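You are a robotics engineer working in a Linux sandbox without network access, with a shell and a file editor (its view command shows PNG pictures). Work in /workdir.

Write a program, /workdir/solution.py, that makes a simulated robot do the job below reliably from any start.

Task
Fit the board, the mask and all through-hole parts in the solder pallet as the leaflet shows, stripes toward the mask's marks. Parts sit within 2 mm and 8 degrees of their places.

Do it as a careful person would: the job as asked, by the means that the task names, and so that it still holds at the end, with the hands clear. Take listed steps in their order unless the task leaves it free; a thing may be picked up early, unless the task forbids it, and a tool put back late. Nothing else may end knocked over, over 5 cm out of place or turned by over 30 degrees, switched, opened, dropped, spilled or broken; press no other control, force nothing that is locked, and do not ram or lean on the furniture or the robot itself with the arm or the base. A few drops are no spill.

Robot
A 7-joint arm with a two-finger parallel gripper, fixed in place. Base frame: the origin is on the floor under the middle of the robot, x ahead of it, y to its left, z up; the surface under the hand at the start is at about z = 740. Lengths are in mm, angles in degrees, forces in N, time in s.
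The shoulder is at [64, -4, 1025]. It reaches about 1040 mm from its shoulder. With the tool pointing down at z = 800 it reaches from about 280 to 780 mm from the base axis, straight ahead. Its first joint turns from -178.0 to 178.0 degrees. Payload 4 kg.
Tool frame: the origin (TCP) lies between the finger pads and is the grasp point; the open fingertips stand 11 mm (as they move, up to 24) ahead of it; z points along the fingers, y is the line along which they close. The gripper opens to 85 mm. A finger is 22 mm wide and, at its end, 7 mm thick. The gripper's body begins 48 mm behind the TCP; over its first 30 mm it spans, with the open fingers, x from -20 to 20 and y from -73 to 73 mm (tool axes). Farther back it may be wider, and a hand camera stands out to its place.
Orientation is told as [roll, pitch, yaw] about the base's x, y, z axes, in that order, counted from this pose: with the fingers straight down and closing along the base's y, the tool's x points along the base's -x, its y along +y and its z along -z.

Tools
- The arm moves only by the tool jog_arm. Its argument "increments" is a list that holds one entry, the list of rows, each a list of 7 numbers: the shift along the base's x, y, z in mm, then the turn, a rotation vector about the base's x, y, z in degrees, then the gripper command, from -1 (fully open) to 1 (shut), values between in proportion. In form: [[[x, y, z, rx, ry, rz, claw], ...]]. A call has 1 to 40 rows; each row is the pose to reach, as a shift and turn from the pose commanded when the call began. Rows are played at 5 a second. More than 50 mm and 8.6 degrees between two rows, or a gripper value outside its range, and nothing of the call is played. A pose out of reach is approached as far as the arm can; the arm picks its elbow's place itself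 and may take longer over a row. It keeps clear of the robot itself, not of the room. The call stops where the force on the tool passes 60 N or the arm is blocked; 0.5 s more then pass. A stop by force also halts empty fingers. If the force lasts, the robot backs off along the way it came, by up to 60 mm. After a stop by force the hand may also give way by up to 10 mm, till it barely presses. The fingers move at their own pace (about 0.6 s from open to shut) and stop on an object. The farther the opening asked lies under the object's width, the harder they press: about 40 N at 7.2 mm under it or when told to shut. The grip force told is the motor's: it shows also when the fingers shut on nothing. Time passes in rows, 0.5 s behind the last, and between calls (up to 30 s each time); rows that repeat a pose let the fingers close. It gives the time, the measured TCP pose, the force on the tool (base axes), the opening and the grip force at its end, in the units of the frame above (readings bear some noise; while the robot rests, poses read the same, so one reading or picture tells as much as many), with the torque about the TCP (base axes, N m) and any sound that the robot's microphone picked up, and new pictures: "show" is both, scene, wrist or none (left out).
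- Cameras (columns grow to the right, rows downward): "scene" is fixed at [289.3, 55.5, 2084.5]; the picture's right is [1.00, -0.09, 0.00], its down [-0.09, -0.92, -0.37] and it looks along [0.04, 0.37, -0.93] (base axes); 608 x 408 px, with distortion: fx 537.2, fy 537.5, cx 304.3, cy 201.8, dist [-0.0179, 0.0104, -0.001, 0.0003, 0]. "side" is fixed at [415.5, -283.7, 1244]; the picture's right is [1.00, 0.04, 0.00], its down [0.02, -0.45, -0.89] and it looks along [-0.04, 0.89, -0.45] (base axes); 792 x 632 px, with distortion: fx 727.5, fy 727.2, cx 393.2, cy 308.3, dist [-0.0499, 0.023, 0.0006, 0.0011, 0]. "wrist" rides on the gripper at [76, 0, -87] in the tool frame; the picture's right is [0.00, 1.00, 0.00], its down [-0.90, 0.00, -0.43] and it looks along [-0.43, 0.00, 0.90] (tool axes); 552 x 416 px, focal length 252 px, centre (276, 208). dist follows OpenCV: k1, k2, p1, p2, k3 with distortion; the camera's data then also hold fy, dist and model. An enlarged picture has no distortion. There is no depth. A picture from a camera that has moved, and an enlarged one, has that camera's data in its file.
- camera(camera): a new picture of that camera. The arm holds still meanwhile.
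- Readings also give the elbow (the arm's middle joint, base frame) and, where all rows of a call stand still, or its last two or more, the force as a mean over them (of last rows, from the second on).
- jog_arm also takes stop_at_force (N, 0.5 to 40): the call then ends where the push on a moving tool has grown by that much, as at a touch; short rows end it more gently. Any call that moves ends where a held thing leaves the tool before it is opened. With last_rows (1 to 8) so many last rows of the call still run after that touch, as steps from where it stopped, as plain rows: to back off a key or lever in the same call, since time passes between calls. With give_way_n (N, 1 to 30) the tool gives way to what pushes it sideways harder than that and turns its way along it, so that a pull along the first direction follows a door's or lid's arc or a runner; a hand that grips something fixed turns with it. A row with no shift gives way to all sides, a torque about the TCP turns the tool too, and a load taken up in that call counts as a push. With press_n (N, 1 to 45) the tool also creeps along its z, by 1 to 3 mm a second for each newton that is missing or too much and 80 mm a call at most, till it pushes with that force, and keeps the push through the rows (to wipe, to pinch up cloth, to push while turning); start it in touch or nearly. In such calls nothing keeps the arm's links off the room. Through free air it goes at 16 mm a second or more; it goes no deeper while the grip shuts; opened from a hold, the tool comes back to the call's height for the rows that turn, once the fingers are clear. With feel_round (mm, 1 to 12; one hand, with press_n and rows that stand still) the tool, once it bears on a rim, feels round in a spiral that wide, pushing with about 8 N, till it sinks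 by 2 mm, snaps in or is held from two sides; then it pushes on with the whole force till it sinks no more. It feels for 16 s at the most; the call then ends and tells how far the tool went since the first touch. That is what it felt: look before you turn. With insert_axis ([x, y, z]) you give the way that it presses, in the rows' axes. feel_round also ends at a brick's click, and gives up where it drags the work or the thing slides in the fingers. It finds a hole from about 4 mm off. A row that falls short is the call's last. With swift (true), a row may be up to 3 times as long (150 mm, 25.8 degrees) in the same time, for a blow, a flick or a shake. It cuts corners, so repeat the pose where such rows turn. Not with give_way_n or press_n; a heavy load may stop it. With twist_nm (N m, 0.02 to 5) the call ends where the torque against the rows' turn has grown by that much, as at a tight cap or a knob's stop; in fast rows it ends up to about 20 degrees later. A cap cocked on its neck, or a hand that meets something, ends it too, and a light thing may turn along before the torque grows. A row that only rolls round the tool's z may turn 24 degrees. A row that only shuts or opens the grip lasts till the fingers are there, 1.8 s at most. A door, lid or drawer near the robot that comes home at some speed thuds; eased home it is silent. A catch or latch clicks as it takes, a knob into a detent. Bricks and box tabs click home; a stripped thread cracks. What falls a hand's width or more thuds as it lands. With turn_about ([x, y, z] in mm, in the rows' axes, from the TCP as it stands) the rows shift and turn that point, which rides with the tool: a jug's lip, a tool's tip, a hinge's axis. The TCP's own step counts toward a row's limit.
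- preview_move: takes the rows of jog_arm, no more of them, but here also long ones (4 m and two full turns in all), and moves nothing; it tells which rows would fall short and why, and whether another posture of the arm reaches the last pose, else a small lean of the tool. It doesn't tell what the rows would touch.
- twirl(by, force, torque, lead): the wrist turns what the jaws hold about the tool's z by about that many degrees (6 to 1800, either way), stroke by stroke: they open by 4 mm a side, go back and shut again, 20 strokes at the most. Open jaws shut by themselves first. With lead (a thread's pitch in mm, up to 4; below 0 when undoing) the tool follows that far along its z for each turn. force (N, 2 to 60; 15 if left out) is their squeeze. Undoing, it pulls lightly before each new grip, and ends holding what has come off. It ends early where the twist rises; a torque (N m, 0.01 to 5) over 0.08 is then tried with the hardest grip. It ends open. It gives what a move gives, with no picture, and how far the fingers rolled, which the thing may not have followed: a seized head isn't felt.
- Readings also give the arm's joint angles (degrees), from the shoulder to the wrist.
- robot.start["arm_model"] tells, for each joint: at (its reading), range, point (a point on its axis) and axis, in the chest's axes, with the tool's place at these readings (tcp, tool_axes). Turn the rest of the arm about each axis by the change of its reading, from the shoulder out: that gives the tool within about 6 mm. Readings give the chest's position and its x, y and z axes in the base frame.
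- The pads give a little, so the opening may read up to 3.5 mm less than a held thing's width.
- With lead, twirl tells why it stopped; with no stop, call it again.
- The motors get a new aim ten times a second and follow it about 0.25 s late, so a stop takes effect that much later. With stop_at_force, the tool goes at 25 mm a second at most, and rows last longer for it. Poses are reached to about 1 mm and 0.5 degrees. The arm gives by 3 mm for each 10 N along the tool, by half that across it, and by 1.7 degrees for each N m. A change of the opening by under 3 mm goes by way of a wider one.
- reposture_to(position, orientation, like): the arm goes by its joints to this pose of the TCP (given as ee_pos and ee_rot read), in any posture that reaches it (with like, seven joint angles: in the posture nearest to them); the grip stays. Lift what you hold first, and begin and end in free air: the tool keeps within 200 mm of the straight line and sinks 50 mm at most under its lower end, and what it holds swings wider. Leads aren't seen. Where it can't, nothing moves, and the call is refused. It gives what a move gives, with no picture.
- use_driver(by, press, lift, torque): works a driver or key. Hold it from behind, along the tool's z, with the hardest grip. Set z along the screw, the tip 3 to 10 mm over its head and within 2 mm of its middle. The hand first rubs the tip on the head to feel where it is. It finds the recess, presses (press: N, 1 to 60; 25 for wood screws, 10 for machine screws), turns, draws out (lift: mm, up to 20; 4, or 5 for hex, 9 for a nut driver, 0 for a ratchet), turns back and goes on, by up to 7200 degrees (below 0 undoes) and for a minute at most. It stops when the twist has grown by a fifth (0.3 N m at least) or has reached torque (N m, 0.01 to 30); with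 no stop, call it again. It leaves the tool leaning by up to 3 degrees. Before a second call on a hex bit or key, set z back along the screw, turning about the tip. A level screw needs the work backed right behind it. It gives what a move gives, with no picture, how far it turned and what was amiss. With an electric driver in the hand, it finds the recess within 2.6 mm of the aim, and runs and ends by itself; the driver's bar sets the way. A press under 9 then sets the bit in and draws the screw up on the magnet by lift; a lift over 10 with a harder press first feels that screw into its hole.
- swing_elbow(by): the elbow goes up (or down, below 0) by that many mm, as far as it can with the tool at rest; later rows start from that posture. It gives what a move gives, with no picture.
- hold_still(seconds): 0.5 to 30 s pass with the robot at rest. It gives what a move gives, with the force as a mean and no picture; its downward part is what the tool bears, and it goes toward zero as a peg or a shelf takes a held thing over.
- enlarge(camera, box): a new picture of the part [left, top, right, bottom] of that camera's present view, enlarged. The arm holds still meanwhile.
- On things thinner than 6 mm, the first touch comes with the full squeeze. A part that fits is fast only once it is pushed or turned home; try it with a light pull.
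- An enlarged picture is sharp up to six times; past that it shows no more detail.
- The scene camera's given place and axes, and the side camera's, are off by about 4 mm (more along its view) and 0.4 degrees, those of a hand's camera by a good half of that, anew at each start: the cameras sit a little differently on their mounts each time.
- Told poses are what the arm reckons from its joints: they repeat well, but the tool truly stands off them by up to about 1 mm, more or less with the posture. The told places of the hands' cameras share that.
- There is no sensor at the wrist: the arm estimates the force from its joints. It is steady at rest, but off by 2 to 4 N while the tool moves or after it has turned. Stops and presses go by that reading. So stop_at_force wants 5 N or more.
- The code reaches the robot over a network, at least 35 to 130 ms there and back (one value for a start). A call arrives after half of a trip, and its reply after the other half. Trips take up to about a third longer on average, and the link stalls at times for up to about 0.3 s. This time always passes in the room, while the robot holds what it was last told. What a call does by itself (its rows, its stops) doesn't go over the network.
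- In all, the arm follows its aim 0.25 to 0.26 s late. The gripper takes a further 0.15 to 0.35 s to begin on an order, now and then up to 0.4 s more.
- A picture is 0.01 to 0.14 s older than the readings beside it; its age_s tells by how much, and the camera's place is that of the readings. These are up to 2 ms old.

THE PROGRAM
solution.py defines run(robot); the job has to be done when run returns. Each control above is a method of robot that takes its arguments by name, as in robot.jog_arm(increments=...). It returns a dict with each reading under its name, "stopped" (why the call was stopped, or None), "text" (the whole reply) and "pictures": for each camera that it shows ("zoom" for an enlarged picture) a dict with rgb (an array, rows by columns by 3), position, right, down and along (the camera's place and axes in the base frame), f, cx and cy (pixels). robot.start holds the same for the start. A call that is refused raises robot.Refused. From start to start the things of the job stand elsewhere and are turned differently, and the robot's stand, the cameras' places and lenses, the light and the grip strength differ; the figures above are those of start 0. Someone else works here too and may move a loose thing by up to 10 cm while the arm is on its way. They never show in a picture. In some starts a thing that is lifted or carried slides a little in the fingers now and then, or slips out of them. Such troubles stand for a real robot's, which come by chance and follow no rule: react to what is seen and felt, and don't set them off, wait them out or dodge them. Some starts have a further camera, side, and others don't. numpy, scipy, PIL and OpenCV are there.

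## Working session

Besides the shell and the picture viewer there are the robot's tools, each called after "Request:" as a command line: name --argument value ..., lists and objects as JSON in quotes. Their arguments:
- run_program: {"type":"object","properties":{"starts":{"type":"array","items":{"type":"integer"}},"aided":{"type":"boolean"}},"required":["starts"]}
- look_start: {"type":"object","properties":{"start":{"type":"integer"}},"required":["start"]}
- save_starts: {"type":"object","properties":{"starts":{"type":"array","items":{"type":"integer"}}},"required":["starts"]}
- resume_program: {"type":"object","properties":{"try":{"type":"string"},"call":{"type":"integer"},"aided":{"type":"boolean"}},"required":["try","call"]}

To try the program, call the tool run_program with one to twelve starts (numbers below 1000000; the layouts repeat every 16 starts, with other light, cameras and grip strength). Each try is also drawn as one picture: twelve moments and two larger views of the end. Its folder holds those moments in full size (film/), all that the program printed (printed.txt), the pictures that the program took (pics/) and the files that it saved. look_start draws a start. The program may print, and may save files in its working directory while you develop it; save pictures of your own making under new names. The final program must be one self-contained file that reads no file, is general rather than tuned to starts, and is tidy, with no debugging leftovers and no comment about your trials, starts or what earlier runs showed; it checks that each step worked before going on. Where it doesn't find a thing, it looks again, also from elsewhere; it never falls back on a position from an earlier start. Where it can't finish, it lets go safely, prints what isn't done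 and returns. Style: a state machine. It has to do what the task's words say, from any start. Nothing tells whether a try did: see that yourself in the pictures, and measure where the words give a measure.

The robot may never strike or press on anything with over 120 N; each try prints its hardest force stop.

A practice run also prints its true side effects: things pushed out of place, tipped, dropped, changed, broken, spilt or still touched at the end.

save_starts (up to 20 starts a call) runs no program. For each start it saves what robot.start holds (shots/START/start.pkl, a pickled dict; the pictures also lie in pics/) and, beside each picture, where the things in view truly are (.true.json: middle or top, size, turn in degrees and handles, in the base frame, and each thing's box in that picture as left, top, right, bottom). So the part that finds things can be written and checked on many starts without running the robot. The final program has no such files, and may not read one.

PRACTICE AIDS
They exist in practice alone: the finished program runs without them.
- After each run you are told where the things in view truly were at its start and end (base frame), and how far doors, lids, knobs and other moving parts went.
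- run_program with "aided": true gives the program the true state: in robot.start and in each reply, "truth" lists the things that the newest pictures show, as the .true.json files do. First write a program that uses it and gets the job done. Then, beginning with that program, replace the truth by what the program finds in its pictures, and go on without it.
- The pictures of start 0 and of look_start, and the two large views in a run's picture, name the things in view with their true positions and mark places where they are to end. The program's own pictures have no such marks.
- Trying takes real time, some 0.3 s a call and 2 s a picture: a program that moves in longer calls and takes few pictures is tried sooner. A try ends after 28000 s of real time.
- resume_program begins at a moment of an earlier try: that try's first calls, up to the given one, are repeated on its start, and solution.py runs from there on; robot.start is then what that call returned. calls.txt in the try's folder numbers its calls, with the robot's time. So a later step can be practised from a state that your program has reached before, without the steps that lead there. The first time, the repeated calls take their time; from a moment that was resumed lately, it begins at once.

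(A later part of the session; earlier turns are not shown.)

View /workdir/v/all_side.png

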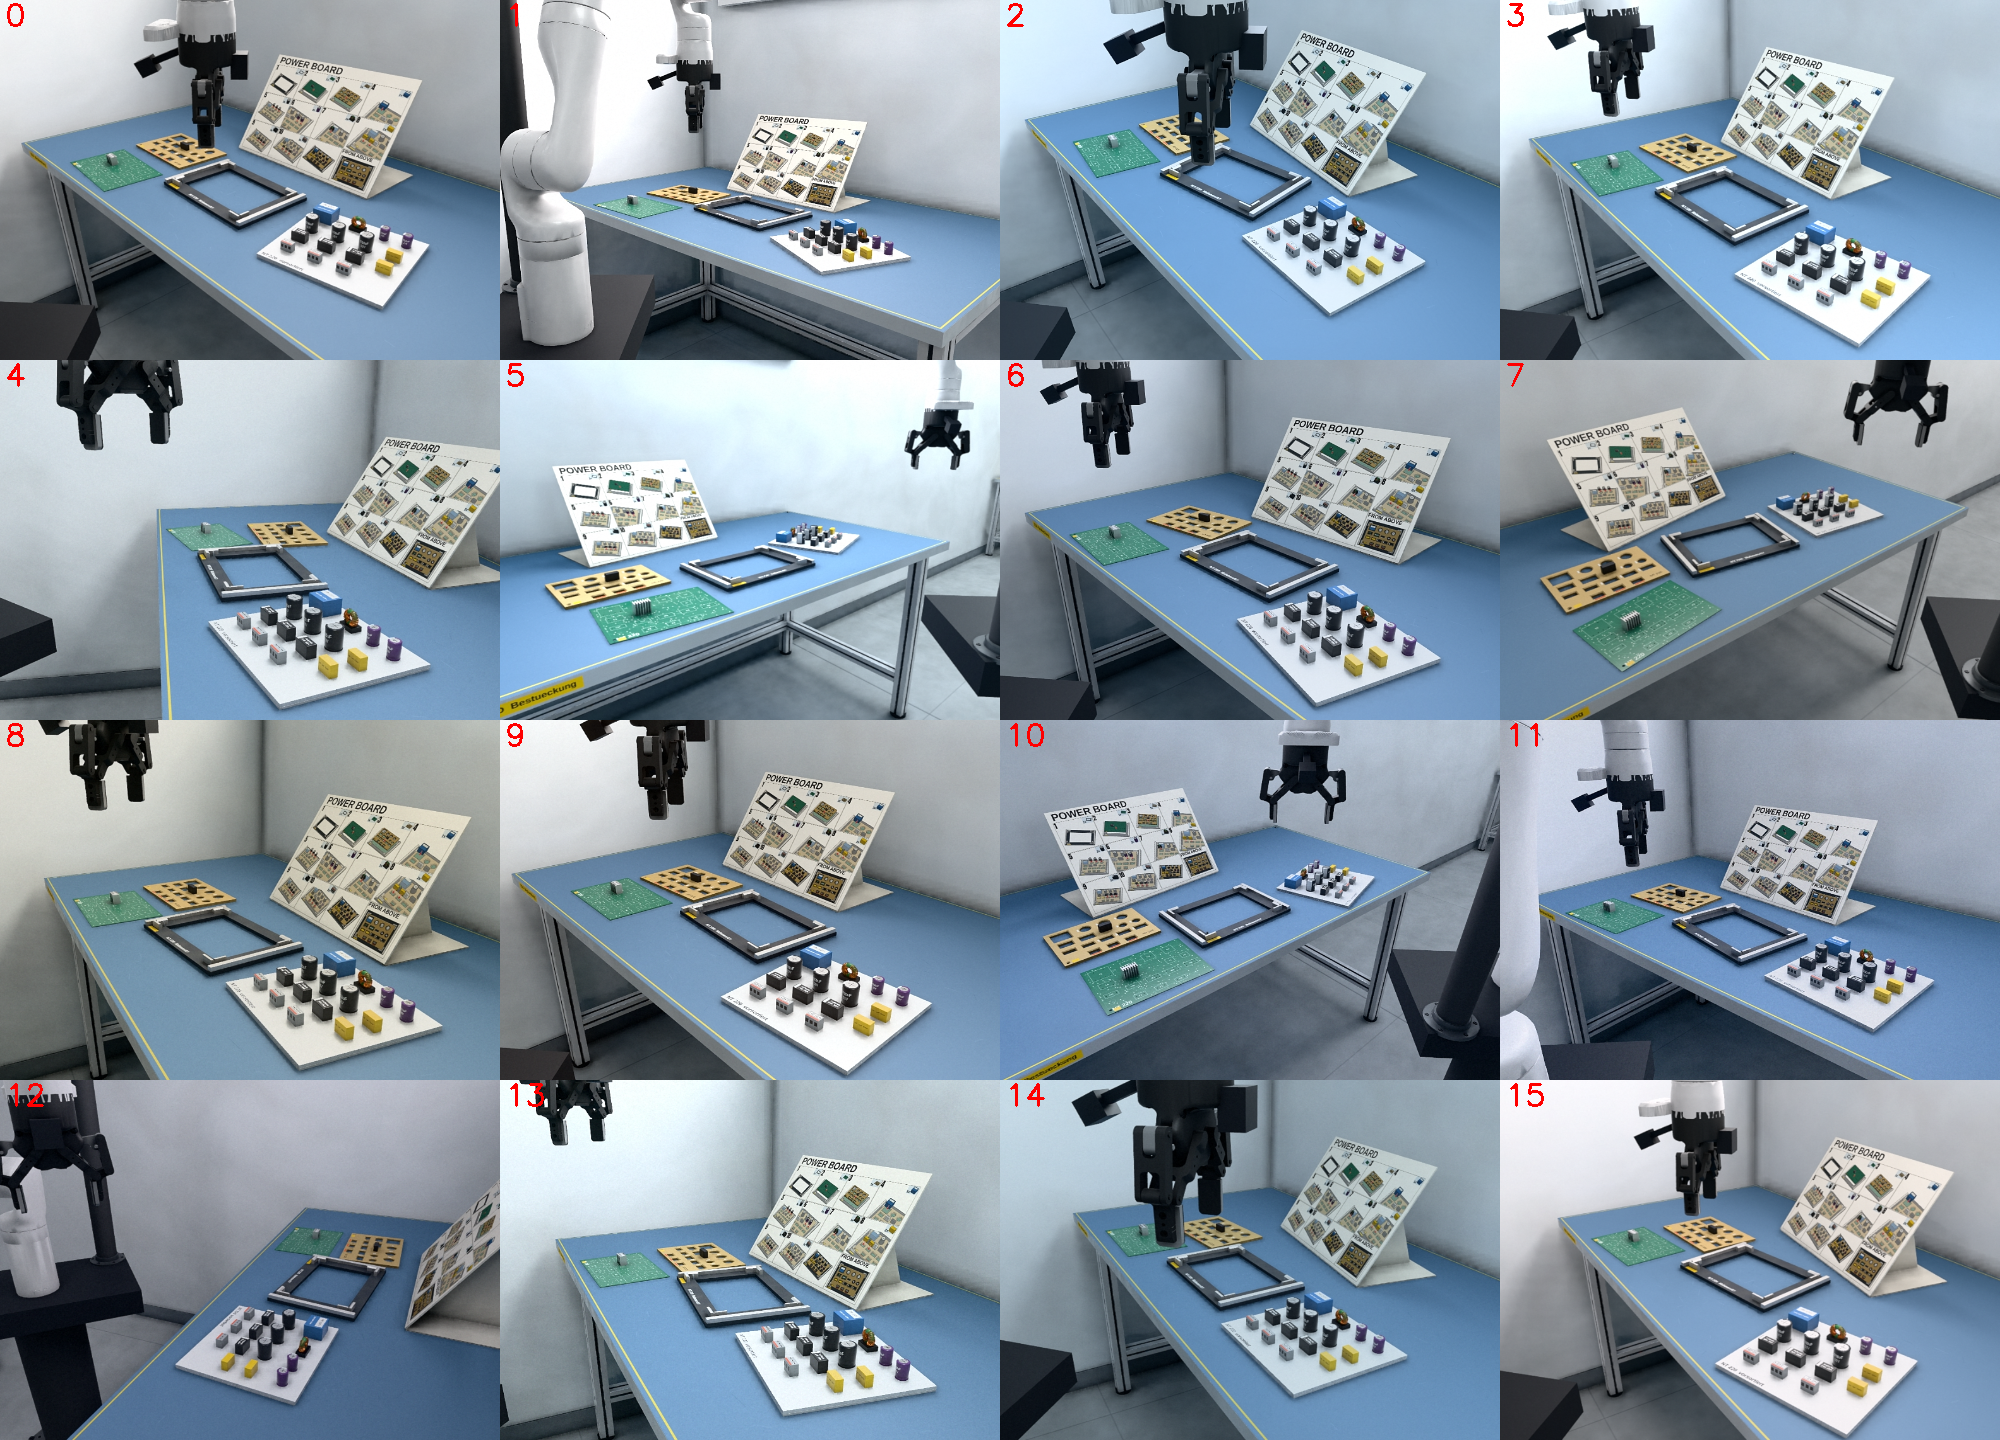

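View /workdir/v/all_wrist.png

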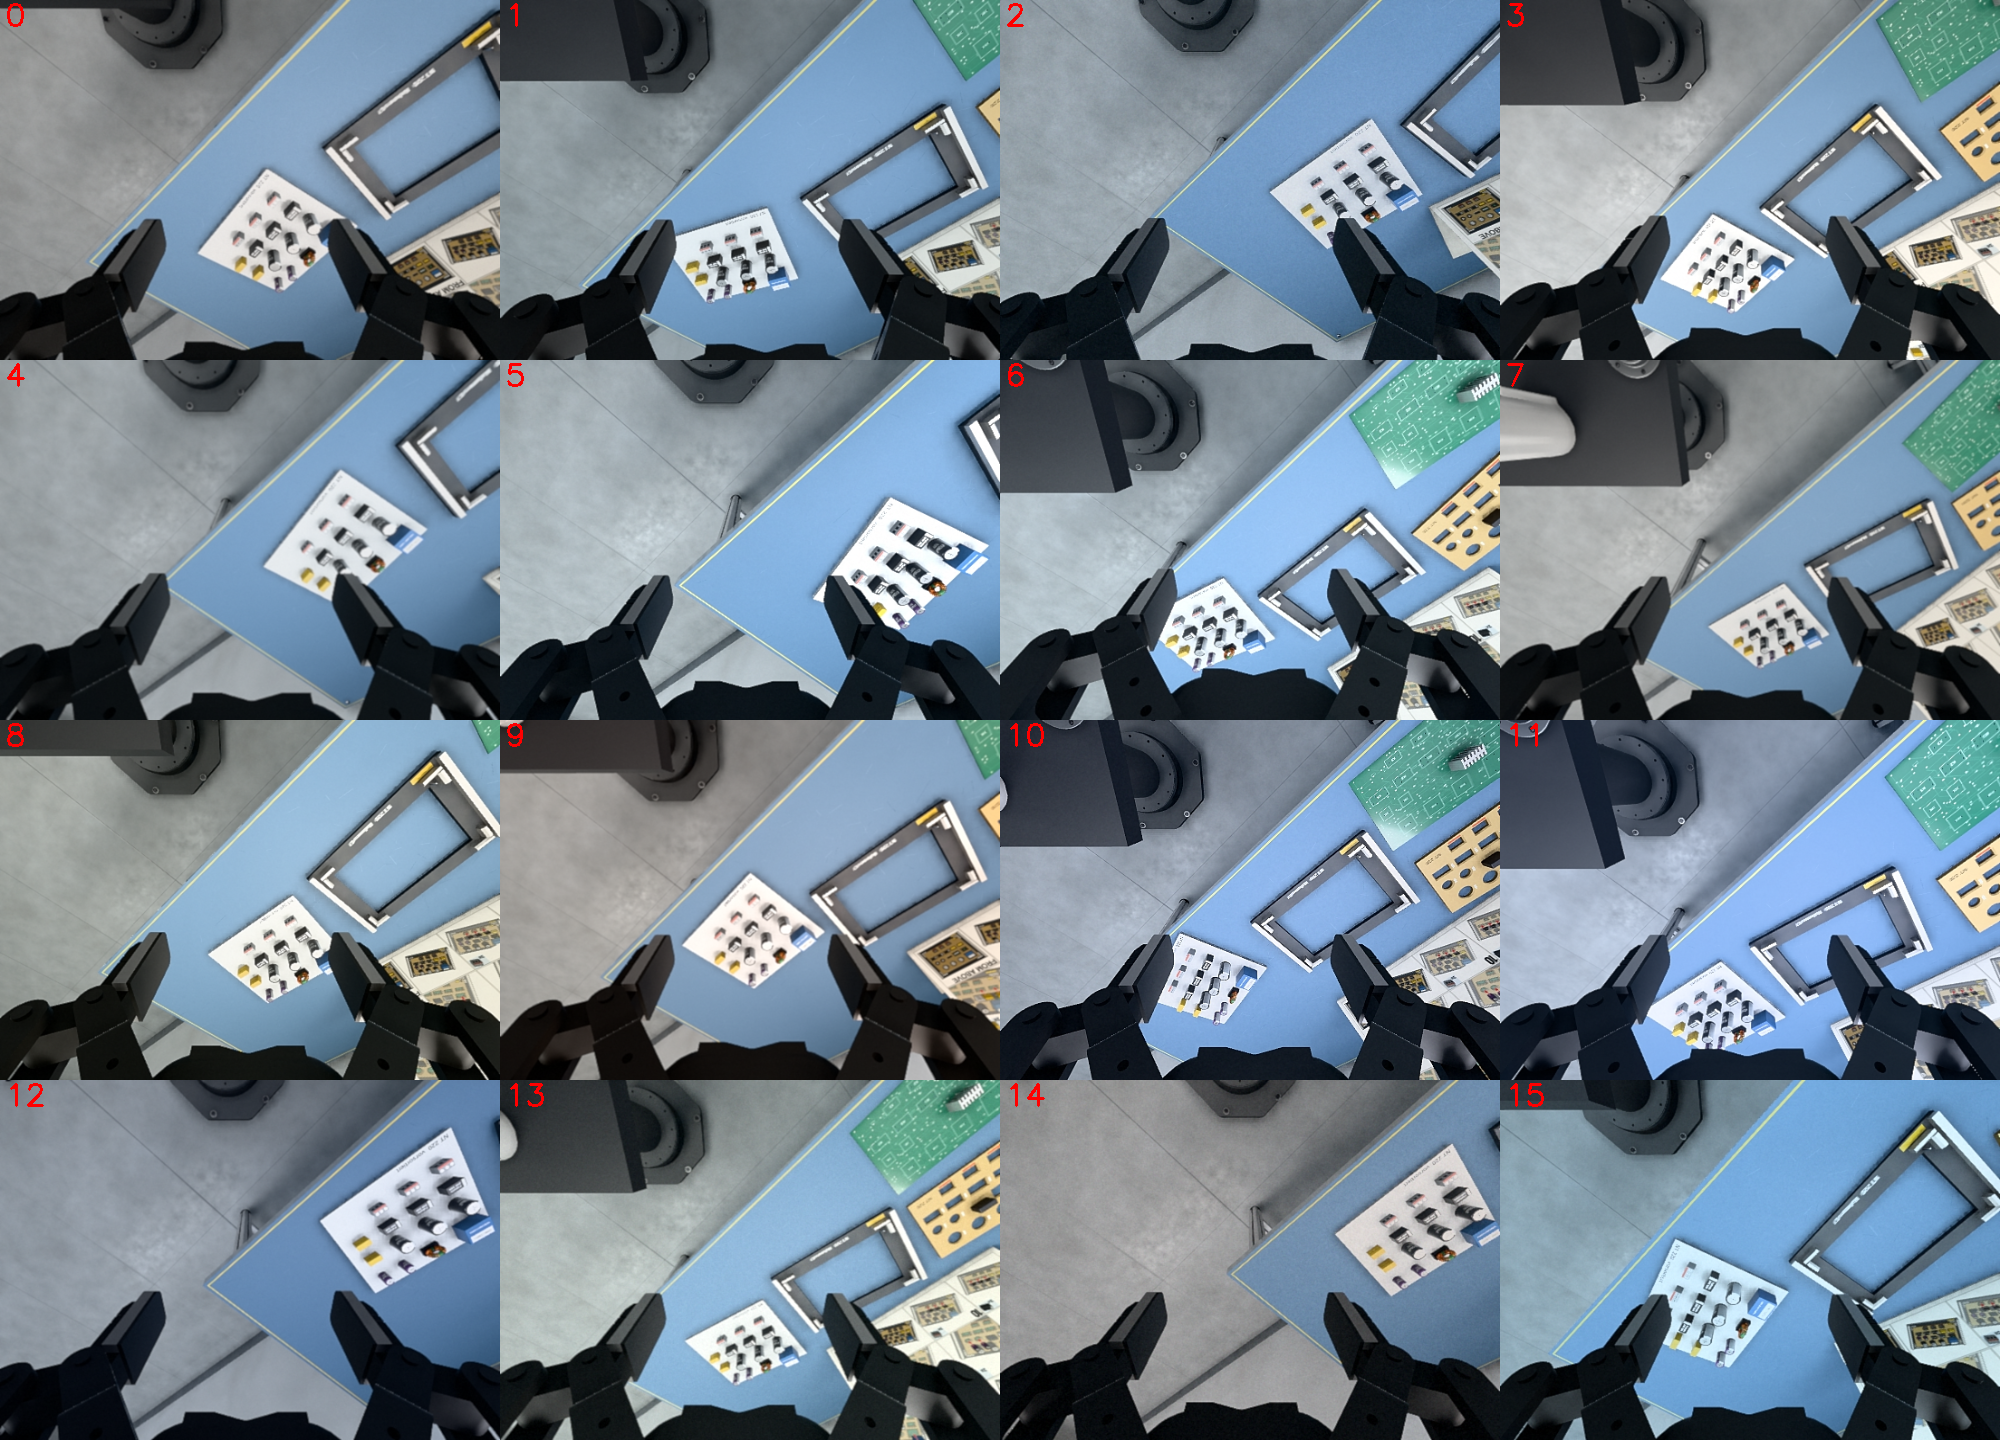

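```bash
cd /workdir; python3 -c "
import json
for s in range(16):
    th={}
    for c in ['scene','side','wrist']:
        for t in json.load(open(f'shots/{s}/pics/000_{c}.true.json'))['things']:
            th[(t['name'],tuple(t['centre']))]=t
    print('---',s,len(th))
    for t in th.values(): print('  ',t['name'],t['centre'],t['size'],t['yaw'],t['foot_top_z'],{k:v for k,v in t.items() if k not in ('name','centre','size','yaw','foot_top_z','box','tilt')} or '')
"
```

```text
--- 0 16
   black solder pallet [341.0, 608.0, 751.0] [270.0, 190.0, 23.0] -47.0 [740.0, 763.0] 
   green power board [36.0, 730.0, 754.0] [220.0, 150.0, 28.0] -49.0 [740.0, 767.0] 
   beige placing mask [178.0, 859.0, 754.0] [220.0, 150.0, 29.0] -47.0 [740.0, 768.0] 
   blue transformer [533.0, 482.0, 762.0] [41.0, 35.0, 34.0] -35.0 [745.0, 779.0] 
   large black capacitor [502.0, 438.0, 765.0] [25.0, 25.0, 40.0] -35.0 [745.0, 785.0] 
   large black capacitor [546.0, 407.0, 765.0] [25.0, 25.0, 40.0] -35.0 [745.0, 785.0] 
   large black capacitor [590.0, 376.0, 765.0] [25.0, 25.0, 40.0] -35.0 [745.0, 785.0] 
   purple capacitor [631.0, 414.0, 761.0] [18.0, 18.0, 32.0] -35.0 [745.0, 777.0] 
   purple capacitor [666.0, 390.0, 761.0] [18.0, 18.0, 32.0] -35.0 [745.0, 777.0] 
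   upright ring choke [588.0, 443.0, 764.0] [30.0, 18.0, 37.0] -35.0 [745.0, 783.0] 
   yellow film capacitor [633.0, 347.0, 758.0] [26.0, 12.0, 25.0] -35.0 [745.0, 770.0] 
   yellow film capacitor [609.0, 312.0, 758.0] [26.0, 12.0, 25.0] -35.0 [745.0, 770.0] 
   black power relay [478.0, 404.0, 758.0] [29.0, 15.0, 26.0] -35.0 [745.0, 771.0] 
   black power relay [522.0, 373.0, 758.0] [29.0, 15.0, 26.0] -35.0 [745.0, 771.0] 
   black power relay [566.0, 342.0, 758.0] [29.0, 15.0, 26.0] -35.0 [745.0, 771.0] 
   grey screw terminal [455.0, 371.0, 757.0] [23.0, 13.0, 24.0] -35.0 [745.0, 769.0] 
--- 1 16
   black solder pallet [357.0, 650.0, 751.0] [270.0, 190.0, 23.0] -50.0 [740.0, 763.0] 
   green power board [33.0, 735.0, 754.0] [220.0, 150.0, 28.0] -43.0 [740.0, 767.0] 
   beige placing mask [167.0, 874.0, 754.0] [220.0, 150.0, 29.0] -40.0 [740.0, 768.0] 
   blue transformer [572.0, 454.0, 762.0] [41.0, 35.0, 34.0] -69.0 [745.0, 779.0] 
   large black capacitor [521.0, 435.0, 765.0] [25.0, 25.0, 40.0] -69.0 [745.0, 785.0] 
   large black capacitor [541.0, 384.0, 765.0] [25.0, 25.0, 40.0] -69.0 [745.0, 785.0] 
   large black capacitor [560.0, 334.0, 765.0] [25.0, 25.0, 40.0] -69.0 [745.0, 785.0] 
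   purple capacitor [615.0, 342.0, 761.0] [18.0, 18.0, 32.0] -69.0 [745.0, 777.0] 
   purple capacitor [630.0, 303.0, 761.0] [18.0, 18.0, 32.0] -69.0 [745.0, 777.0] 
   upright ring choke [596.0, 391.0, 764.0] [30.0, 18.0, 37.0] -69.0 [745.0, 783.0] 
   yellow film capacitor [579.0, 285.0, 758.0] [26.0, 12.0, 25.0] -69.0 [745.0, 770.0] 
   yellow film capacitor [540.0, 270.0, 758.0] [26.0, 12.0, 25.0] -69.0 [745.0, 770.0] 
   black power relay [482.0, 420.0, 758.0] [29.0, 15.0, 26.0] -69.0 [745.0, 771.0] 
   black power relay [501.0, 369.0, 758.0] [29.0, 15.0, 26.0] -69.0 [745.0, 771.0] 
   black power relay [521.0, 319.0, 758.0] [29.0, 15.0, 26.0] -69.0 [745.0, 771.0] 
   grey screw terminal [445.0, 405.0, 757.0] [23.0, 13.0, 24.0] -69.0 [745.0, 769.0] 
--- 2 16
   black solder pallet [349.0, 633.0, 751.0] [270.0, 190.0, 23.0] -34.0 [740.0, 763.0] 
   green power board [38.0, 737.0, 754.0] [220.0, 150.0, 28.0] -52.0 [740.0, 767.0] 
   beige placing mask [175.0, 864.0, 754.0] [220.0, 150.0, 29.0] -48.0 [740.0, 768.0] 
   blue transformer [553.0, 512.0, 762.0] [41.0, 35.0, 34.0] -49.0 [745.0, 779.0] 
   large black capacitor [513.0, 476.0, 765.0] [25.0, 25.0, 40.0] -49.0 [745.0, 785.0] 
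   large black capacitor [549.0, 436.0, 765.0] [25.0, 25.0, 40.0] -49.0 [745.0, 785.0] 
   large black capacitor [584.0, 395.0, 765.0] [25.0, 25.0, 40.0] -49.0 [745.0, 785.0] 
   purple capacitor [633.0, 422.0, 761.0] [18.0, 18.0, 32.0] -49.0 [745.0, 777.0] 
   purple capacitor [661.0, 391.0, 761.0] [18.0, 18.0, 32.0] -49.0 [745.0, 777.0] 
   upright ring choke [598.0, 461.0, 764.0] [30.0, 18.0, 37.0] -49.0 [745.0, 783.0] 
   yellow film capacitor [619.0, 356.0, 758.0] [26.0, 12.0, 25.0] -49.0 [745.0, 770.0] 
   yellow film capacitor [587.0, 329.0, 758.0] [26.0, 12.0, 25.0] -49.0 [745.0, 770.0] 
   black power relay [481.0, 449.0, 758.0] [29.0, 15.0, 26.0] -49.0 [745.0, 771.0] 
   black power relay [517.0, 408.0, 758.0] [29.0, 15.0, 26.0] -49.0 [745.0, 771.0] 
   black power relay [553.0, 368.0, 758.0] [29.0, 15.0, 26.0] -49.0 [745.0, 771.0] 
   grey screw terminal [451.0, 422.0, 757.0] [23.0, 13.0, 24.0] -49.0 [745.0, 769.0] 
--- 3 16
   black solder pallet [323.0, 596.0, 751.0] [270.0, 190.0, 23.0] -42.0 [740.0, 763.0] 
   green power board [29.0, 721.0, 754.0] [220.0, 150.0, 28.0] -49.0 [740.0, 767.0] 
   beige placing mask [168.0, 859.0, 754.0] [220.0, 150.0, 29.0] -40.0 [740.0, 768.0] 
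   blue transformer [509.0, 466.0, 762.0] [41.0, 35.0, 34.0] -36.0 [745.0, 779.0] 
   large black capacitor [477.0, 422.0, 765.0] [25.0, 25.0, 40.0] -36.0 [745.0, 785.0] 
   large black capacitor [521.0, 391.0, 765.0] [25.0, 25.0, 40.0] -36.0 [745.0, 785.0] 
   large black capacitor [565.0, 359.0, 765.0] [25.0, 25.0, 40.0] -36.0 [745.0, 785.0] 
   purple capacitor [606.0, 396.0, 761.0] [18.0, 18.0, 32.0] -36.0 [745.0, 777.0] 
   purple capacitor [641.0, 372.0, 761.0] [18.0, 18.0, 32.0] -36.0 [745.0, 777.0] 
   upright ring choke [564.0, 427.0, 764.0] [30.0, 18.0, 37.0] -36.0 [745.0, 783.0] 
   yellow film capacitor [608.0, 329.0, 758.0] [26.0, 12.0, 25.0] -36.0 [745.0, 770.0] 
   yellow film capacitor [583.0, 295.0, 758.0] [26.0, 12.0, 25.0] -36.0 [745.0, 770.0] 
   black power relay [453.0, 388.0, 758.0] [29.0, 15.0, 26.0] -36.0 [745.0, 771.0] 
   black power relay [497.0, 357.0, 758.0] [29.0, 15.0, 26.0] -36.0 [745.0, 771.0] 
   black power relay [541.0, 325.0, 758.0] [29.0, 15.0, 26.0] -36.0 [745.0, 771.0] 
   grey screw terminal [430.0, 355.0, 757.0] [23.0, 13.0, 24.0] -36.0 [745.0, 769.0] 
--- 4 16
   black solder pallet [296.0, 578.0, 751.0] [270.0, 190.0, 23.0] -41.0 [740.0, 763.0] 
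   green power board [44.0, 738.0, 754.0] [220.0, 150.0, 28.0] -31.0 [740.0, 767.0] 
   beige placing mask [194.0, 859.0, 754.0] [220.0, 150.0, 29.0] -45.0 [740.0, 768.0] 
   blue transformer [498.0, 467.0, 762.0] [41.0, 35.0, 34.0] -32.0 [745.0, 779.0] 
   large black capacitor [470.0, 421.0, 765.0] [25.0, 25.0, 40.0] -32.0 [745.0, 785.0] 
   large black capacitor [516.0, 393.0, 765.0] [25.0, 25.0, 40.0] -32.0 [745.0, 785.0] 
   large black capacitor [562.0, 365.0, 765.0] [25.0, 25.0, 40.0] -32.0 [745.0, 785.0] 
   purple capacitor [600.0, 404.0, 761.0] [18.0, 18.0, 32.0] -32.0 [745.0, 777.0] 
   purple capacitor [636.0, 382.0, 761.0] [18.0, 18.0, 32.0] -32.0 [745.0, 777.0] 
   upright ring choke [556.0, 432.0, 764.0] [30.0, 18.0, 37.0] -32.0 [745.0, 783.0] 
   yellow film capacitor [606.0, 338.0, 758.0] [26.0, 12.0, 25.0] -32.0 [745.0, 770.0] 
   yellow film capacitor [584.0, 302.0, 758.0] [26.0, 12.0, 25.0] -32.0 [745.0, 770.0] 
   black power relay [448.0, 386.0, 758.0] [29.0, 15.0, 26.0] -32.0 [745.0, 771.0] 
   black power relay [494.0, 357.0, 758.0] [29.0, 15.0, 26.0] -32.0 [745.0, 771.0] 
   black power relay [540.0, 329.0, 758.0] [29.0, 15.0, 26.0] -32.0 [745.0, 771.0] 
   grey screw terminal [427.0, 352.0, 757.0] [23.0, 13.0, 24.0] -32.0 [745.0, 769.0] 
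--- 5 16
   black solder pallet [306.0, 584.0, 751.0] [270.0, 190.0, 23.0] -45.0 [740.0, 763.0] 
   green power board [42.0, 719.0, 754.0] [220.0, 150.0, 28.0] -52.0 [740.0, 767.0] 
   beige placing mask [160.0, 871.0, 754.0] [220.0, 150.0, 29.0] -45.0 [740.0, 768.0] 
   blue transformer [545.0, 499.0, 762.0] [41.0, 35.0, 34.0] -24.0 [745.0, 779.0] 
   large black capacitor [523.0, 449.0, 765.0] [25.0, 25.0, 40.0] -24.0 [745.0, 785.0] 
   large black capacitor [572.0, 427.0, 765.0] [25.0, 25.0, 40.0] -24.0 [745.0, 785.0] 
   large black capacitor [622.0, 405.0, 765.0] [25.0, 25.0, 40.0] -24.0 [745.0, 785.0] 
   purple capacitor [655.0, 449.0, 761.0] [18.0, 18.0, 32.0] -24.0 [745.0, 777.0] 
   purple capacitor [693.0, 432.0, 761.0] [18.0, 18.0, 32.0] -24.0 [745.0, 777.0] 
   upright ring choke [607.0, 471.0, 764.0] [30.0, 18.0, 37.0] -24.0 [745.0, 783.0] 
   yellow film capacitor [669.0, 384.0, 758.0] [26.0, 12.0, 25.0] -24.0 [745.0, 770.0] 
   yellow film capacitor [652.0, 345.0, 758.0] [26.0, 12.0, 25.0] -24.0 [745.0, 770.0] 
   black power relay [506.0, 411.0, 758.0] [29.0, 15.0, 26.0] -24.0 [745.0, 771.0] 
   black power relay [555.0, 389.0, 758.0] [29.0, 15.0, 26.0] -24.0 [745.0, 771.0] 
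   black power relay [604.0, 367.0, 758.0] [29.0, 15.0, 26.0] -24.0 [745.0, 771.0] 
   grey screw terminal [489.0, 375.0, 757.0] [23.0, 13.0, 24.0] -24.0 [745.0, 769.0] 
--- 6 16
   black solder pallet [353.0, 620.0, 751.0] [270.0, 190.0, 23.0] -43.0 [740.0, 763.0] 
   green power board [27.0, 719.0, 754.0] [220.0, 150.0, 28.0] -49.0 [740.0, 767.0] 
   beige placing mask [189.0, 860.0, 754.0] [220.0, 150.0, 29.0] -33.0 [740.0, 768.0] 
   blue transformer [510.0, 452.0, 762.0] [41.0, 35.0, 34.0] -58.0 [745.0, 779.0] 
   large black capacitor [464.0, 424.0, 765.0] [25.0, 25.0, 40.0] -58.0 [745.0, 785.0] 
   large black capacitor [493.0, 378.0, 765.0] [25.0, 25.0, 40.0] -58.0 [745.0, 785.0] 
   large black capacitor [522.0, 332.0, 765.0] [25.0, 25.0, 40.0] -58.0 [745.0, 785.0] 
   purple capacitor [574.0, 351.0, 761.0] [18.0, 18.0, 32.0] -58.0 [745.0, 777.0] 
   purple capacitor [596.0, 315.0, 761.0] [18.0, 18.0, 32.0] -58.0 [745.0, 777.0] 
   upright ring choke [546.0, 395.0, 764.0] [30.0, 18.0, 37.0] -58.0 [745.0, 783.0] 
   yellow film capacitor [549.0, 288.0, 758.0] [26.0, 12.0, 25.0] -58.0 [745.0, 770.0] 
   yellow film capacitor [513.0, 266.0, 758.0] [26.0, 12.0, 25.0] -58.0 [745.0, 770.0] 
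   black power relay [429.0, 401.0, 758.0] [29.0, 15.0, 26.0] -58.0 [745.0, 771.0] 
   black power relay [457.0, 356.0, 758.0] [29.0, 15.0, 26.0] -58.0 [745.0, 771.0] 
   black power relay [486.0, 310.0, 758.0] [29.0, 15.0, 26.0] -58.0 [745.0, 771.0] 
   grey screw terminal [395.0, 380.0, 757.0] [23.0, 13.0, 24.0] -58.0 [745.0, 769.0] 
--- 7 16
   black solder pallet [339.0, 627.0, 751.0] [270.0, 190.0, 23.0] -55.0 [740.0, 763.0] 
   green power board [40.0, 732.0, 754.0] [220.0, 150.0, 28.0] -36.0 [740.0, 767.0] 
   beige placing mask [170.0, 863.0, 754.0] [220.0, 150.0, 29.0] -45.0 [740.0, 768.0] 
   blue transformer [554.0, 500.0, 762.0] [41.0, 35.0, 34.0] -52.0 [745.0, 779.0] 
   large black capacitor [511.0, 467.0, 765.0] [25.0, 25.0, 40.0] -52.0 [745.0, 785.0] 
   large black capacitor [544.0, 424.0, 765.0] [25.0, 25.0, 40.0] -52.0 [745.0, 785.0] 
   large black capacitor [577.0, 382.0, 765.0] [25.0, 25.0, 40.0] -52.0 [745.0, 785.0] 
   purple capacitor [627.0, 405.0, 761.0] [18.0, 18.0, 32.0] -52.0 [745.0, 777.0] 
   purple capacitor [652.0, 372.0, 761.0] [18.0, 18.0, 32.0] -52.0 [745.0, 777.0] 
   upright ring choke [595.0, 446.0, 764.0] [30.0, 18.0, 37.0] -52.0 [745.0, 783.0] 
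   yellow film capacitor [608.0, 340.0, 758.0] [26.0, 12.0, 25.0] -52.0 [745.0, 770.0] 
   yellow film capacitor [575.0, 315.0, 758.0] [26.0, 12.0, 25.0] -52.0 [745.0, 770.0] 
   black power relay [478.0, 442.0, 758.0] [29.0, 15.0, 26.0] -52.0 [745.0, 771.0] 
   black power relay [511.0, 399.0, 758.0] [29.0, 15.0, 26.0] -52.0 [745.0, 771.0] 
   black power relay [543.0, 356.0, 758.0] [29.0, 15.0, 26.0] -52.0 [745.0, 771.0] 
   grey screw terminal [446.0, 417.0, 757.0] [23.0, 13.0, 24.0] -52.0 [745.0, 769.0] 
--- 8 16
   black solder pallet [330.0, 612.0, 751.0] [270.0, 190.0, 23.0] -39.0 [740.0, 763.0] 
   green power board [38.0, 727.0, 754.0] [220.0, 150.0, 28.0] -45.0 [740.0, 767.0] 
   beige placing mask [154.0, 868.0, 754.0] [220.0, 150.0, 29.0] -42.0 [740.0, 768.0] 
   blue transformer [567.0, 517.0, 762.0] [41.0, 35.0, 34.0] -49.0 [745.0, 779.0] 
   large black capacitor [526.0, 482.0, 765.0] [25.0, 25.0, 40.0] -49.0 [745.0, 785.0] 
   large black capacitor [561.0, 441.0, 765.0] [25.0, 25.0, 40.0] -49.0 [745.0, 785.0] 
   large black capacitor [596.0, 400.0, 765.0] [25.0, 25.0, 40.0] -49.0 [745.0, 785.0] 
   purple capacitor [645.0, 426.0, 761.0] [18.0, 18.0, 32.0] -49.0 [745.0, 777.0] 
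   purple capacitor [672.0, 394.0, 761.0] [18.0, 18.0, 32.0] -49.0 [745.0, 777.0] 
   upright ring choke [611.0, 465.0, 764.0] [30.0, 18.0, 37.0] -49.0 [745.0, 783.0] 
   yellow film capacitor [630.0, 360.0, 758.0] [26.0, 12.0, 25.0] -49.0 [745.0, 770.0] 
   yellow film capacitor [598.0, 333.0, 758.0] [26.0, 12.0, 25.0] -49.0 [745.0, 770.0] 
   black power relay [494.0, 454.0, 758.0] [29.0, 15.0, 26.0] -49.0 [745.0, 771.0] 
   black power relay [529.0, 413.0, 758.0] [29.0, 15.0, 26.0] -49.0 [745.0, 771.0] 
   black power relay [564.0, 372.0, 758.0] [29.0, 15.0, 26.0] -49.0 [745.0, 771.0] 
   grey screw terminal [464.0, 428.0, 757.0] [23.0, 13.0, 24.0] -49.0 [745.0, 769.0] 
--- 9 16
   black solder pallet [369.0, 636.0, 751.0] [270.0, 190.0, 23.0] -49.0 [740.0, 763.0] 
   green power board [49.0, 762.0, 754.0] [220.0, 150.0, 28.0] -46.0 [740.0, 767.0] 
   beige placing mask [192.0, 871.0, 754.0] [220.0, 150.0, 29.0] -41.0 [740.0, 768.0] 
   blue transformer [485.0, 466.0, 762.0] [41.0, 35.0, 34.0] -41.0 [745.0, 779.0] 
   large black capacitor [449.0, 425.0, 765.0] [25.0, 25.0, 40.0] -41.0 [745.0, 785.0] 
   large black capacitor [490.0, 389.0, 765.0] [25.0, 25.0, 40.0] -41.0 [745.0, 785.0] 
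   large black capacitor [531.0, 354.0, 765.0] [25.0, 25.0, 40.0] -41.0 [745.0, 785.0] 
   purple capacitor [576.0, 387.0, 761.0] [18.0, 18.0, 32.0] -41.0 [745.0, 777.0] 
   purple capacitor [607.0, 360.0, 761.0] [18.0, 18.0, 32.0] -41.0 [745.0, 777.0] 
   upright ring choke [536.0, 421.0, 764.0] [30.0, 18.0, 37.0] -41.0 [745.0, 783.0] 
   yellow film capacitor [570.0, 320.0, 758.0] [26.0, 12.0, 25.0] -41.0 [745.0, 770.0] 
   yellow film capacitor [543.0, 288.0, 758.0] [26.0, 12.0, 25.0] -41.0 [745.0, 770.0] 
   black power relay [422.0, 393.0, 758.0] [29.0, 15.0, 26.0] -41.0 [745.0, 771.0] 
   black power relay [463.0, 358.0, 758.0] [29.0, 15.0, 26.0] -41.0 [745.0, 771.0] 
   black power relay [504.0, 322.0, 758.0] [29.0, 15.0, 26.0] -41.0 [745.0, 771.0] 
   grey screw terminal [396.0, 363.0, 757.0] [23.0, 13.0, 24.0] -41.0 [745.0, 769.0] 
--- 10 16
   black solder pallet [295.0, 595.0, 751.0] [270.0, 190.0, 23.0] -45.0 [740.0, 763.0] 
   green power board [42.0, 719.0, 754.0] [220.0, 150.0, 28.0] -48.0 [740.0, 767.0] 
   beige placing mask [170.0, 863.0, 754.0] [220.0, 150.0, 29.0] -45.0 [740.0, 768.0] 
   blue transformer [466.0, 424.0, 762.0] [41.0, 35.0, 34.0] -28.0 [745.0, 779.0] 
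   large black capacitor [440.0, 376.0, 765.0] [25.0, 25.0, 40.0] -28.0 [745.0, 785.0] 
   large black capacitor [488.0, 351.0, 765.0] [25.0, 25.0, 40.0] -28.0 [745.0, 785.0] 
   large black capacitor [536.0, 326.0, 765.0] [25.0, 25.0, 40.0] -28.0 [745.0, 785.0] 
   purple capacitor [572.0, 368.0, 761.0] [18.0, 18.0, 32.0] -28.0 [745.0, 777.0] 
   purple capacitor [609.0, 348.0, 761.0] [18.0, 18.0, 32.0] -28.0 [745.0, 777.0] 
   upright ring choke [526.0, 392.0, 764.0] [30.0, 18.0, 37.0] -28.0 [745.0, 783.0] 
   yellow film capacitor [582.0, 301.0, 758.0] [26.0, 12.0, 25.0] -28.0 [745.0, 770.0] 
   yellow film capacitor [562.0, 264.0, 758.0] [26.0, 12.0, 25.0] -28.0 [745.0, 770.0] 
   black power relay [421.0, 339.0, 758.0] [29.0, 15.0, 26.0] -28.0 [745.0, 771.0] 
   black power relay [468.0, 314.0, 758.0] [29.0, 15.0, 26.0] -28.0 [745.0, 771.0] 
   black power relay [516.0, 289.0, 758.0] [29.0, 15.0, 26.0] -28.0 [745.0, 771.0] 
   grey screw terminal [402.0, 304.0, 757.0] [23.0, 13.0, 24.0] -28.0 [745.0, 769.0] 
--- 11 16
   black solder pallet [312.0, 605.0, 751.0] [270.0, 190.0, 23.0] -56.0 [740.0, 763.0] 
   green power board [1.0, 748.0, 754.0] [220.0, 150.0, 28.0] -43.0 [740.0, 767.0] 
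   beige placing mask [151.0, 868.0, 754.0] [220.0, 150.0, 29.0] -43.0 [740.0, 768.0] 
   blue transformer [511.0, 470.0, 762.0] [41.0, 35.0, 34.0] -51.0 [745.0, 779.0] 
   large black capacitor [470.0, 436.0, 765.0] [25.0, 25.0, 40.0] -51.0 [745.0, 785.0] 
   large black capacitor [504.0, 394.0, 765.0] [25.0, 25.0, 40.0] -51.0 [745.0, 785.0] 
   large black capacitor [538.0, 353.0, 765.0] [25.0, 25.0, 40.0] -51.0 [745.0, 785.0] 
   purple capacitor [587.0, 377.0, 761.0] [18.0, 18.0, 32.0] -51.0 [745.0, 777.0] 
   purple capacitor [614.0, 345.0, 761.0] [18.0, 18.0, 32.0] -51.0 [745.0, 777.0] 
   upright ring choke [555.0, 418.0, 764.0] [30.0, 18.0, 37.0] -51.0 [745.0, 783.0] 
   yellow film capacitor [571.0, 312.0, 758.0] [26.0, 12.0, 25.0] -51.0 [745.0, 770.0] 
   yellow film capacitor [539.0, 286.0, 758.0] [26.0, 12.0, 25.0] -51.0 [745.0, 770.0] 
   black power relay [437.0, 410.0, 758.0] [29.0, 15.0, 26.0] -51.0 [745.0, 771.0] 
   black power relay [471.0, 368.0, 758.0] [29.0, 15.0, 26.0] -51.0 [745.0, 771.0] 
   black power relay [506.0, 326.0, 758.0] [29.0, 15.0, 26.0] -51.0 [745.0, 771.0] 
   grey screw terminal [406.0, 384.0, 757.0] [23.0, 13.0, 24.0] -51.0 [745.0, 769.0] 
--- 12 16
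   black solder pallet [312.0, 618.0, 751.0] [270.0, 190.0, 23.0] -52.0 [740.0, 763.0] 
   green power board [29.0, 734.0, 754.0] [220.0, 150.0, 28.0] -45.0 [740.0, 767.0] 
   beige placing mask [163.0, 854.0, 754.0] [220.0, 150.0, 29.0] -44.0 [740.0, 768.0] 
   blue transformer [486.0, 472.0, 762.0] [41.0, 35.0, 34.0] -50.0 [745.0, 779.0] 
   large black capacitor [445.0, 437.0, 765.0] [25.0, 25.0, 40.0] -50.0 [745.0, 785.0] 
   large black capacitor [480.0, 396.0, 765.0] [25.0, 25.0, 40.0] -50.0 [745.0, 785.0] 
   large black capacitor [515.0, 355.0, 765.0] [25.0, 25.0, 40.0] -50.0 [745.0, 785.0] 
   purple capacitor [564.0, 381.0, 761.0] [18.0, 18.0, 32.0] -50.0 [745.0, 777.0] 
   purple capacitor [591.0, 349.0, 761.0] [18.0, 18.0, 32.0] -50.0 [745.0, 777.0] 
   upright ring choke [530.0, 420.0, 764.0] [30.0, 18.0, 37.0] -50.0 [745.0, 783.0] 
   yellow film capacitor [548.0, 315.0, 758.0] [26.0, 12.0, 25.0] -50.0 [745.0, 770.0] 
   yellow film capacitor [516.0, 288.0, 758.0] [26.0, 12.0, 25.0] -50.0 [745.0, 770.0] 
   black power relay [413.0, 410.0, 758.0] [29.0, 15.0, 26.0] -50.0 [745.0, 771.0] 
   black power relay [448.0, 369.0, 758.0] [29.0, 15.0, 26.0] -50.0 [745.0, 771.0] 
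   black power relay [483.0, 328.0, 758.0] [29.0, 15.0, 26.0] -50.0 [745.0, 771.0] 
   grey screw terminal [382.0, 384.0, 757.0] [23.0, 13.0, 24.0] -50.0 [745.0, 769.0] 
--- 13 16
   black solder pallet [345.0, 638.0, 751.0] [270.0, 190.0, 23.0] -54.0 [740.0, 763.0] 
   green power board [35.0, 722.0, 754.0] [220.0, 150.0, 28.0] -44.0 [740.0, 767.0] 
   beige placing mask [168.0, 853.0, 754.0] [220.0, 150.0, 29.0] -47.0 [740.0, 768.0] 
   blue transformer [573.0, 526.0, 762.0] [41.0, 35.0, 34.0] -56.0 [745.0, 779.0] 
   large black capacitor [529.0, 496.0, 765.0] [25.0, 25.0, 40.0] -56.0 [745.0, 785.0] 
   large black capacitor [559.0, 451.0, 765.0] [25.0, 25.0, 40.0] -56.0 [745.0, 785.0] 
   large black capacitor [589.0, 407.0, 765.0] [25.0, 25.0, 40.0] -56.0 [745.0, 785.0] 
   purple capacitor [641.0, 427.0, 761.0] [18.0, 18.0, 32.0] -56.0 [745.0, 777.0] 
   purple capacitor [664.0, 392.0, 761.0] [18.0, 18.0, 32.0] -56.0 [745.0, 777.0] 
   upright ring choke [611.0, 470.0, 764.0] [30.0, 18.0, 37.0] -56.0 [745.0, 783.0] 
   yellow film capacitor [618.0, 364.0, 758.0] [26.0, 12.0, 25.0] -56.0 [745.0, 770.0] 
   yellow film capacitor [584.0, 340.0, 758.0] [26.0, 12.0, 25.0] -56.0 [745.0, 770.0] 
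   black power relay [494.0, 472.0, 758.0] [29.0, 15.0, 26.0] -56.0 [745.0, 771.0] 
   black power relay [524.0, 428.0, 758.0] [29.0, 15.0, 26.0] -56.0 [745.0, 771.0] 
   black power relay [554.0, 383.0, 758.0] [29.0, 15.0, 26.0] -56.0 [745.0, 771.0] 
   grey screw terminal [461.0, 450.0, 757.0] [23.0, 13.0, 24.0] -56.0 [745.0, 769.0] 
--- 14 16
   black solder pallet [311.0, 583.0, 751.0] [270.0, 190.0, 23.0] -44.0 [740.0, 763.0] 
   green power board [20.0, 754.0, 754.0] [220.0, 150.0, 28.0] -46.0 [740.0, 767.0] 
   beige placing mask [180.0, 849.0, 754.0] [220.0, 150.0, 29.0] -40.0 [740.0, 768.0] 
   blue transformer [515.0, 463.0, 762.0] [41.0, 35.0, 34.0] -45.0 [745.0, 779.0] 
   large black capacitor [477.0, 425.0, 765.0] [25.0, 25.0, 40.0] -45.0 [745.0, 785.0] 
   large black capacitor [515.0, 387.0, 765.0] [25.0, 25.0, 40.0] -45.0 [745.0, 785.0] 
   large black capacitor [553.0, 349.0, 765.0] [25.0, 25.0, 40.0] -45.0 [745.0, 785.0] 
   purple capacitor [599.0, 378.0, 761.0] [18.0, 18.0, 32.0] -45.0 [745.0, 777.0] 
   purple capacitor [629.0, 348.0, 761.0] [18.0, 18.0, 32.0] -45.0 [745.0, 777.0] 
   upright ring choke [563.0, 415.0, 764.0] [30.0, 18.0, 37.0] -45.0 [745.0, 783.0] 
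   yellow film capacitor [589.0, 312.0, 758.0] [26.0, 12.0, 25.0] -45.0 [745.0, 770.0] 
   yellow film capacitor [559.0, 282.0, 758.0] [26.0, 12.0, 25.0] -45.0 [745.0, 770.0] 
   black power relay [447.0, 396.0, 758.0] [29.0, 15.0, 26.0] -45.0 [745.0, 771.0] 
   black power relay [485.0, 358.0, 758.0] [29.0, 15.0, 26.0] -45.0 [745.0, 771.0] 
   black power relay [523.0, 319.0, 758.0] [29.0, 15.0, 26.0] -45.0 [745.0, 771.0] 
   grey screw terminal [418.0, 368.0, 757.0] [23.0, 13.0, 24.0] -45.0 [745.0, 769.0] 
--- 15 16
   black solder pallet [340.0, 634.0, 751.0] [270.0, 190.0, 23.0] -36.0 [740.0, 763.0] 
   green power board [20.0, 752.0, 754.0] [220.0, 150.0, 28.0] -40.0 [740.0, 767.0] 
   beige placing mask [173.0, 862.0, 754.0] [220.0, 150.0, 29.0] -43.0 [740.0, 768.0] 
   blue transformer [469.0, 435.0, 762.0] [41.0, 35.0, 34.0] -29.0 [745.0, 779.0] 
   large black capacitor [443.0, 387.0, 765.0] [25.0, 25.0, 40.0] -29.0 [745.0, 785.0] 
   large black capacitor [490.0, 361.0, 765.0] [25.0, 25.0, 40.0] -29.0 [745.0, 785.0] 
   large black capacitor [537.0, 335.0, 765.0] [25.0, 25.0, 40.0] -29.0 [745.0, 785.0] 
   purple capacitor [574.0, 376.0, 761.0] [18.0, 18.0, 32.0] -29.0 [745.0, 777.0] 
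   purple capacitor [610.0, 355.0, 761.0] [18.0, 18.0, 32.0] -29.0 [745.0, 777.0] 
   upright ring choke [528.0, 401.0, 764.0] [30.0, 18.0, 37.0] -29.0 [745.0, 783.0] 
   yellow film capacitor [582.0, 309.0, 758.0] [26.0, 12.0, 25.0] -29.0 [745.0, 770.0] 
   yellow film capacitor [562.0, 273.0, 758.0] [26.0, 12.0, 25.0] -29.0 [745.0, 770.0] 
   black power relay [422.0, 351.0, 758.0] [29.0, 15.0, 26.0] -29.0 [745.0, 771.0] 
   black power relay [469.0, 324.0, 758.0] [29.0, 15.0, 26.0] -29.0 [745.0, 771.0] 
   black power relay [516.0, 298.0, 758.0] [29.0, 15.0, 26.0] -29.0 [745.0, 771.0] 
   grey screw terminal [402.0, 316.0, 757.0] [23.0, 13.0, 24.0] -29.0 [745.0, 769.0] 
```

```bash
cd /workdir; python3 -c "
import pickle,numpy as np
for s in range(16):
    d=pickle.load(open(f'shots/{s}/start.pkl','rb'))
    print(s,d['joint angles'],round(np.degrees(np.arctan2(d['ee_pos'][1],d['ee_pos'][0]-60)),1),d['chest position'],d['arm_model']['point'][0])
"
cat > base.py <<'E'
import numpy as np, cv2, pickle
from scipy.spatial.transform import Rotation as Rot
R0=np.diag([-1.,1,-1])
def rot(rpy): return Rot.from_euler('xyz',rpy,degrees=True)
class A:
    def __init__(s,robot):
        s.r=robot; s.last=robot.start
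        s.p=np.array(s.last['ee_pos'],float); s.R=rot(s.last['ee_rot']); s.claw=-1; s.log=[]
    def go(s,p=None,rpy=None,claw=None,step=40,hold=1,**kw):
        p=s.p if p is None else np.array(p,float); R=s.R if rpy is None else (rpy if isinstance(rpy,Rot) else rot(rpy))
        if claw is not None: s.claw=claw
        d=p-s.p; rv=(R*s.R.inv()).as_rotvec(degrees=True)
        n=int(max(1,np.ceil(np.linalg.norm(d)/step),np.ceil(np.linalg.norm(rv)/8)))
        rows=[[*map(float,d*i/n),*map(float,rv*i/n),float(s.claw)] for i in range(1,n+1)]
        rows+=[rows[-1]]*hold
        s.last=s.r.jog_arm(increments=[rows],**kw); s.p=p; s.R=R
        l=s.last
        print('go',np.round(p,1),np.round(R.as_euler('xyz',degrees=True),1),'->',l['ee_pos'],l['ee_rot'],'F',l['force'],'w',l['width'],l['grip_force'],'t',l['t'],l['stopped'],l['joint angles'])
        return l
    def pic(s,name,cam='wrist',box=None):
        r=s.r.camera(camera=cam) if box is None else s.r.enlarge(camera=cam,box=[int(b) for b in box])
        p=r['pictures'][cam if box is None else 'zoom']
        p=dict(p); p['ee_pos']=s.last['ee_pos']; p['ee_rot']=s.last['ee_rot']; p['truth']=r.get('truth')
        pickle.dump(p,open(name+'.pkl','wb')); print('pic',name,p['rgb'].shape,p['f'],p['cx'],p['cy'],r.get('t'))
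        return p
E
cat base.py > solution.py; cat >> solution.py <<'E'
def run(robot):
    a=A(robot)
    a.pic('leaf','side',[370,85,680,355])
    a.pic('leaf1','side',[400,105,560,230])
    a.pic('leaf2','side',[510,130,670,270])
    a.pic('leaf3','side',[375,190,535,310])
    a.pic('leaf4','side',[475,240,615,345])
    a.pic('kit','side',[430,345,670,500])
    def look(name,c,yaw,h,zoom=True):
        # camera axis through c
        R=rot([0,0,yaw]).as_matrix()@R0
        cam=np.array([76,0,-87.]); ax=R@np.array([-0.43,0,0.903])
        pos=np.array(c)-ax*(h/0.903)-R@cam
        a.go(pos,[0,0,yaw])
        a.pic(name)
        if zoom: a.pic(name+'z',box=[138,104,414,312])
    look('kitw',[550,385,750],-35,260)
    look('kitw2',[550,385,750],-125,260)
    look('pal',[341,608,750],-47,260)
    look('board',[36,730,742],41,240)
    look('mask',[178,859,745],43,240)
    look('pal2',[341,608,750],43,260)
    look('kitw3',[550,385,750],35,260)
    print(a.last['text'])
E
```

```text
0 [47.0, 18.3, -3.9, 91.1, 1.2, 70.7, 128.9] 50.1 [0.1, 0.0, 1024.8] [60.0, 0.0, -128.4]
1 [66.0, 17.9, -0.4, 87.4, 0.0, 74.6, 113.6] 66.4 [0.0, -0.1, 1024.8] [60.0, 0.0, -128.4]
2 [4.3, 15.5, -36.1, 86.3, 9.1, 81.1, 139.1] 31.8 [-0.1, 0.2, 1024.8] [60.0, 0.0, -128.4]
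3 [71.3, 18.5, -0.5, 86.1, 0.1, 75.5, 108.3] 71.8 [-0.1, -0.0, 1024.9] [60.0, 0.0, -128.4]
4 [0.2, 13.9, -36.9, 92.1, 8.5, 76.9, 141.8] 29.5 [0.2, 0.1, 1024.9] [60.0, 0.0, -128.4]
5 [-18.2, 20.6, -51.5, 97.1, 16.9, 70.4, 142.7] 20.0 [0.1, 0.1, 1024.8] [60.0, 0.0, -128.4]
6 [76.6, 20.8, -3.2, 83.6, 1.2, 75.7, 100.3] 78.9 [-0.0, 0.1, 1024.7] [60.0, 0.0, -128.4]
7 [74.2, 6.2, -0.9, 92.4, 0.1, 81.4, 104.9] 75.1 [0.0, 0.1, 1024.8] [60.0, 0.0, -128.4]
8 [53.8, 15.8, -1.5, 85.1, 0.4, 79.1, 124.6] 55.1 [-0.0, 0.1, 1024.8] [60.0, 0.0, -128.4]
9 [57.4, 15.0, -0.6, 84.5, 0.1, 80.5, 122.0] 58.0 [0.1, -0.0, 1024.8] [60.0, 0.0, -128.4]
10 [74.1, 18.7, -4.9, 81.2, 1.6, 80.3, 100.9] 77.7 [-0.1, 0.0, 1024.9] [60.0, 0.0, -128.4]
11 [77.2, 21.3, -4.8, 89.2, 1.9, 69.6, 97.6] 80.8 [-0.1, -0.0, 1024.7] [60.0, 0.0, -128.4]
12 [-35.0, 23.2, -68.6, 89.8, 21.8, 81.9, 144.9] 12.6 [-0.1, 0.1, 1024.9] [60.0, 0.0, -128.4]
13 [75.0, 17.6, 0.5, 78.1, -0.1, 84.3, 105.5] 74.8 [-0.0, -0.1, 1024.8] [60.0, 0.0, -128.4]
14 [-43.9, 38.8, -91.9, 84.6, 39.0, 95.3, 135.7] 4.9 [0.1, 0.2, 1024.7] [60.0, 0.0, -128.4]
15 [59.1, 25.6, -0.5, 82.6, 0.2, 71.8, 120.4] 59.6 [0.0, -0.2, 1024.8] [60.0, 0.0, -128.4]
```

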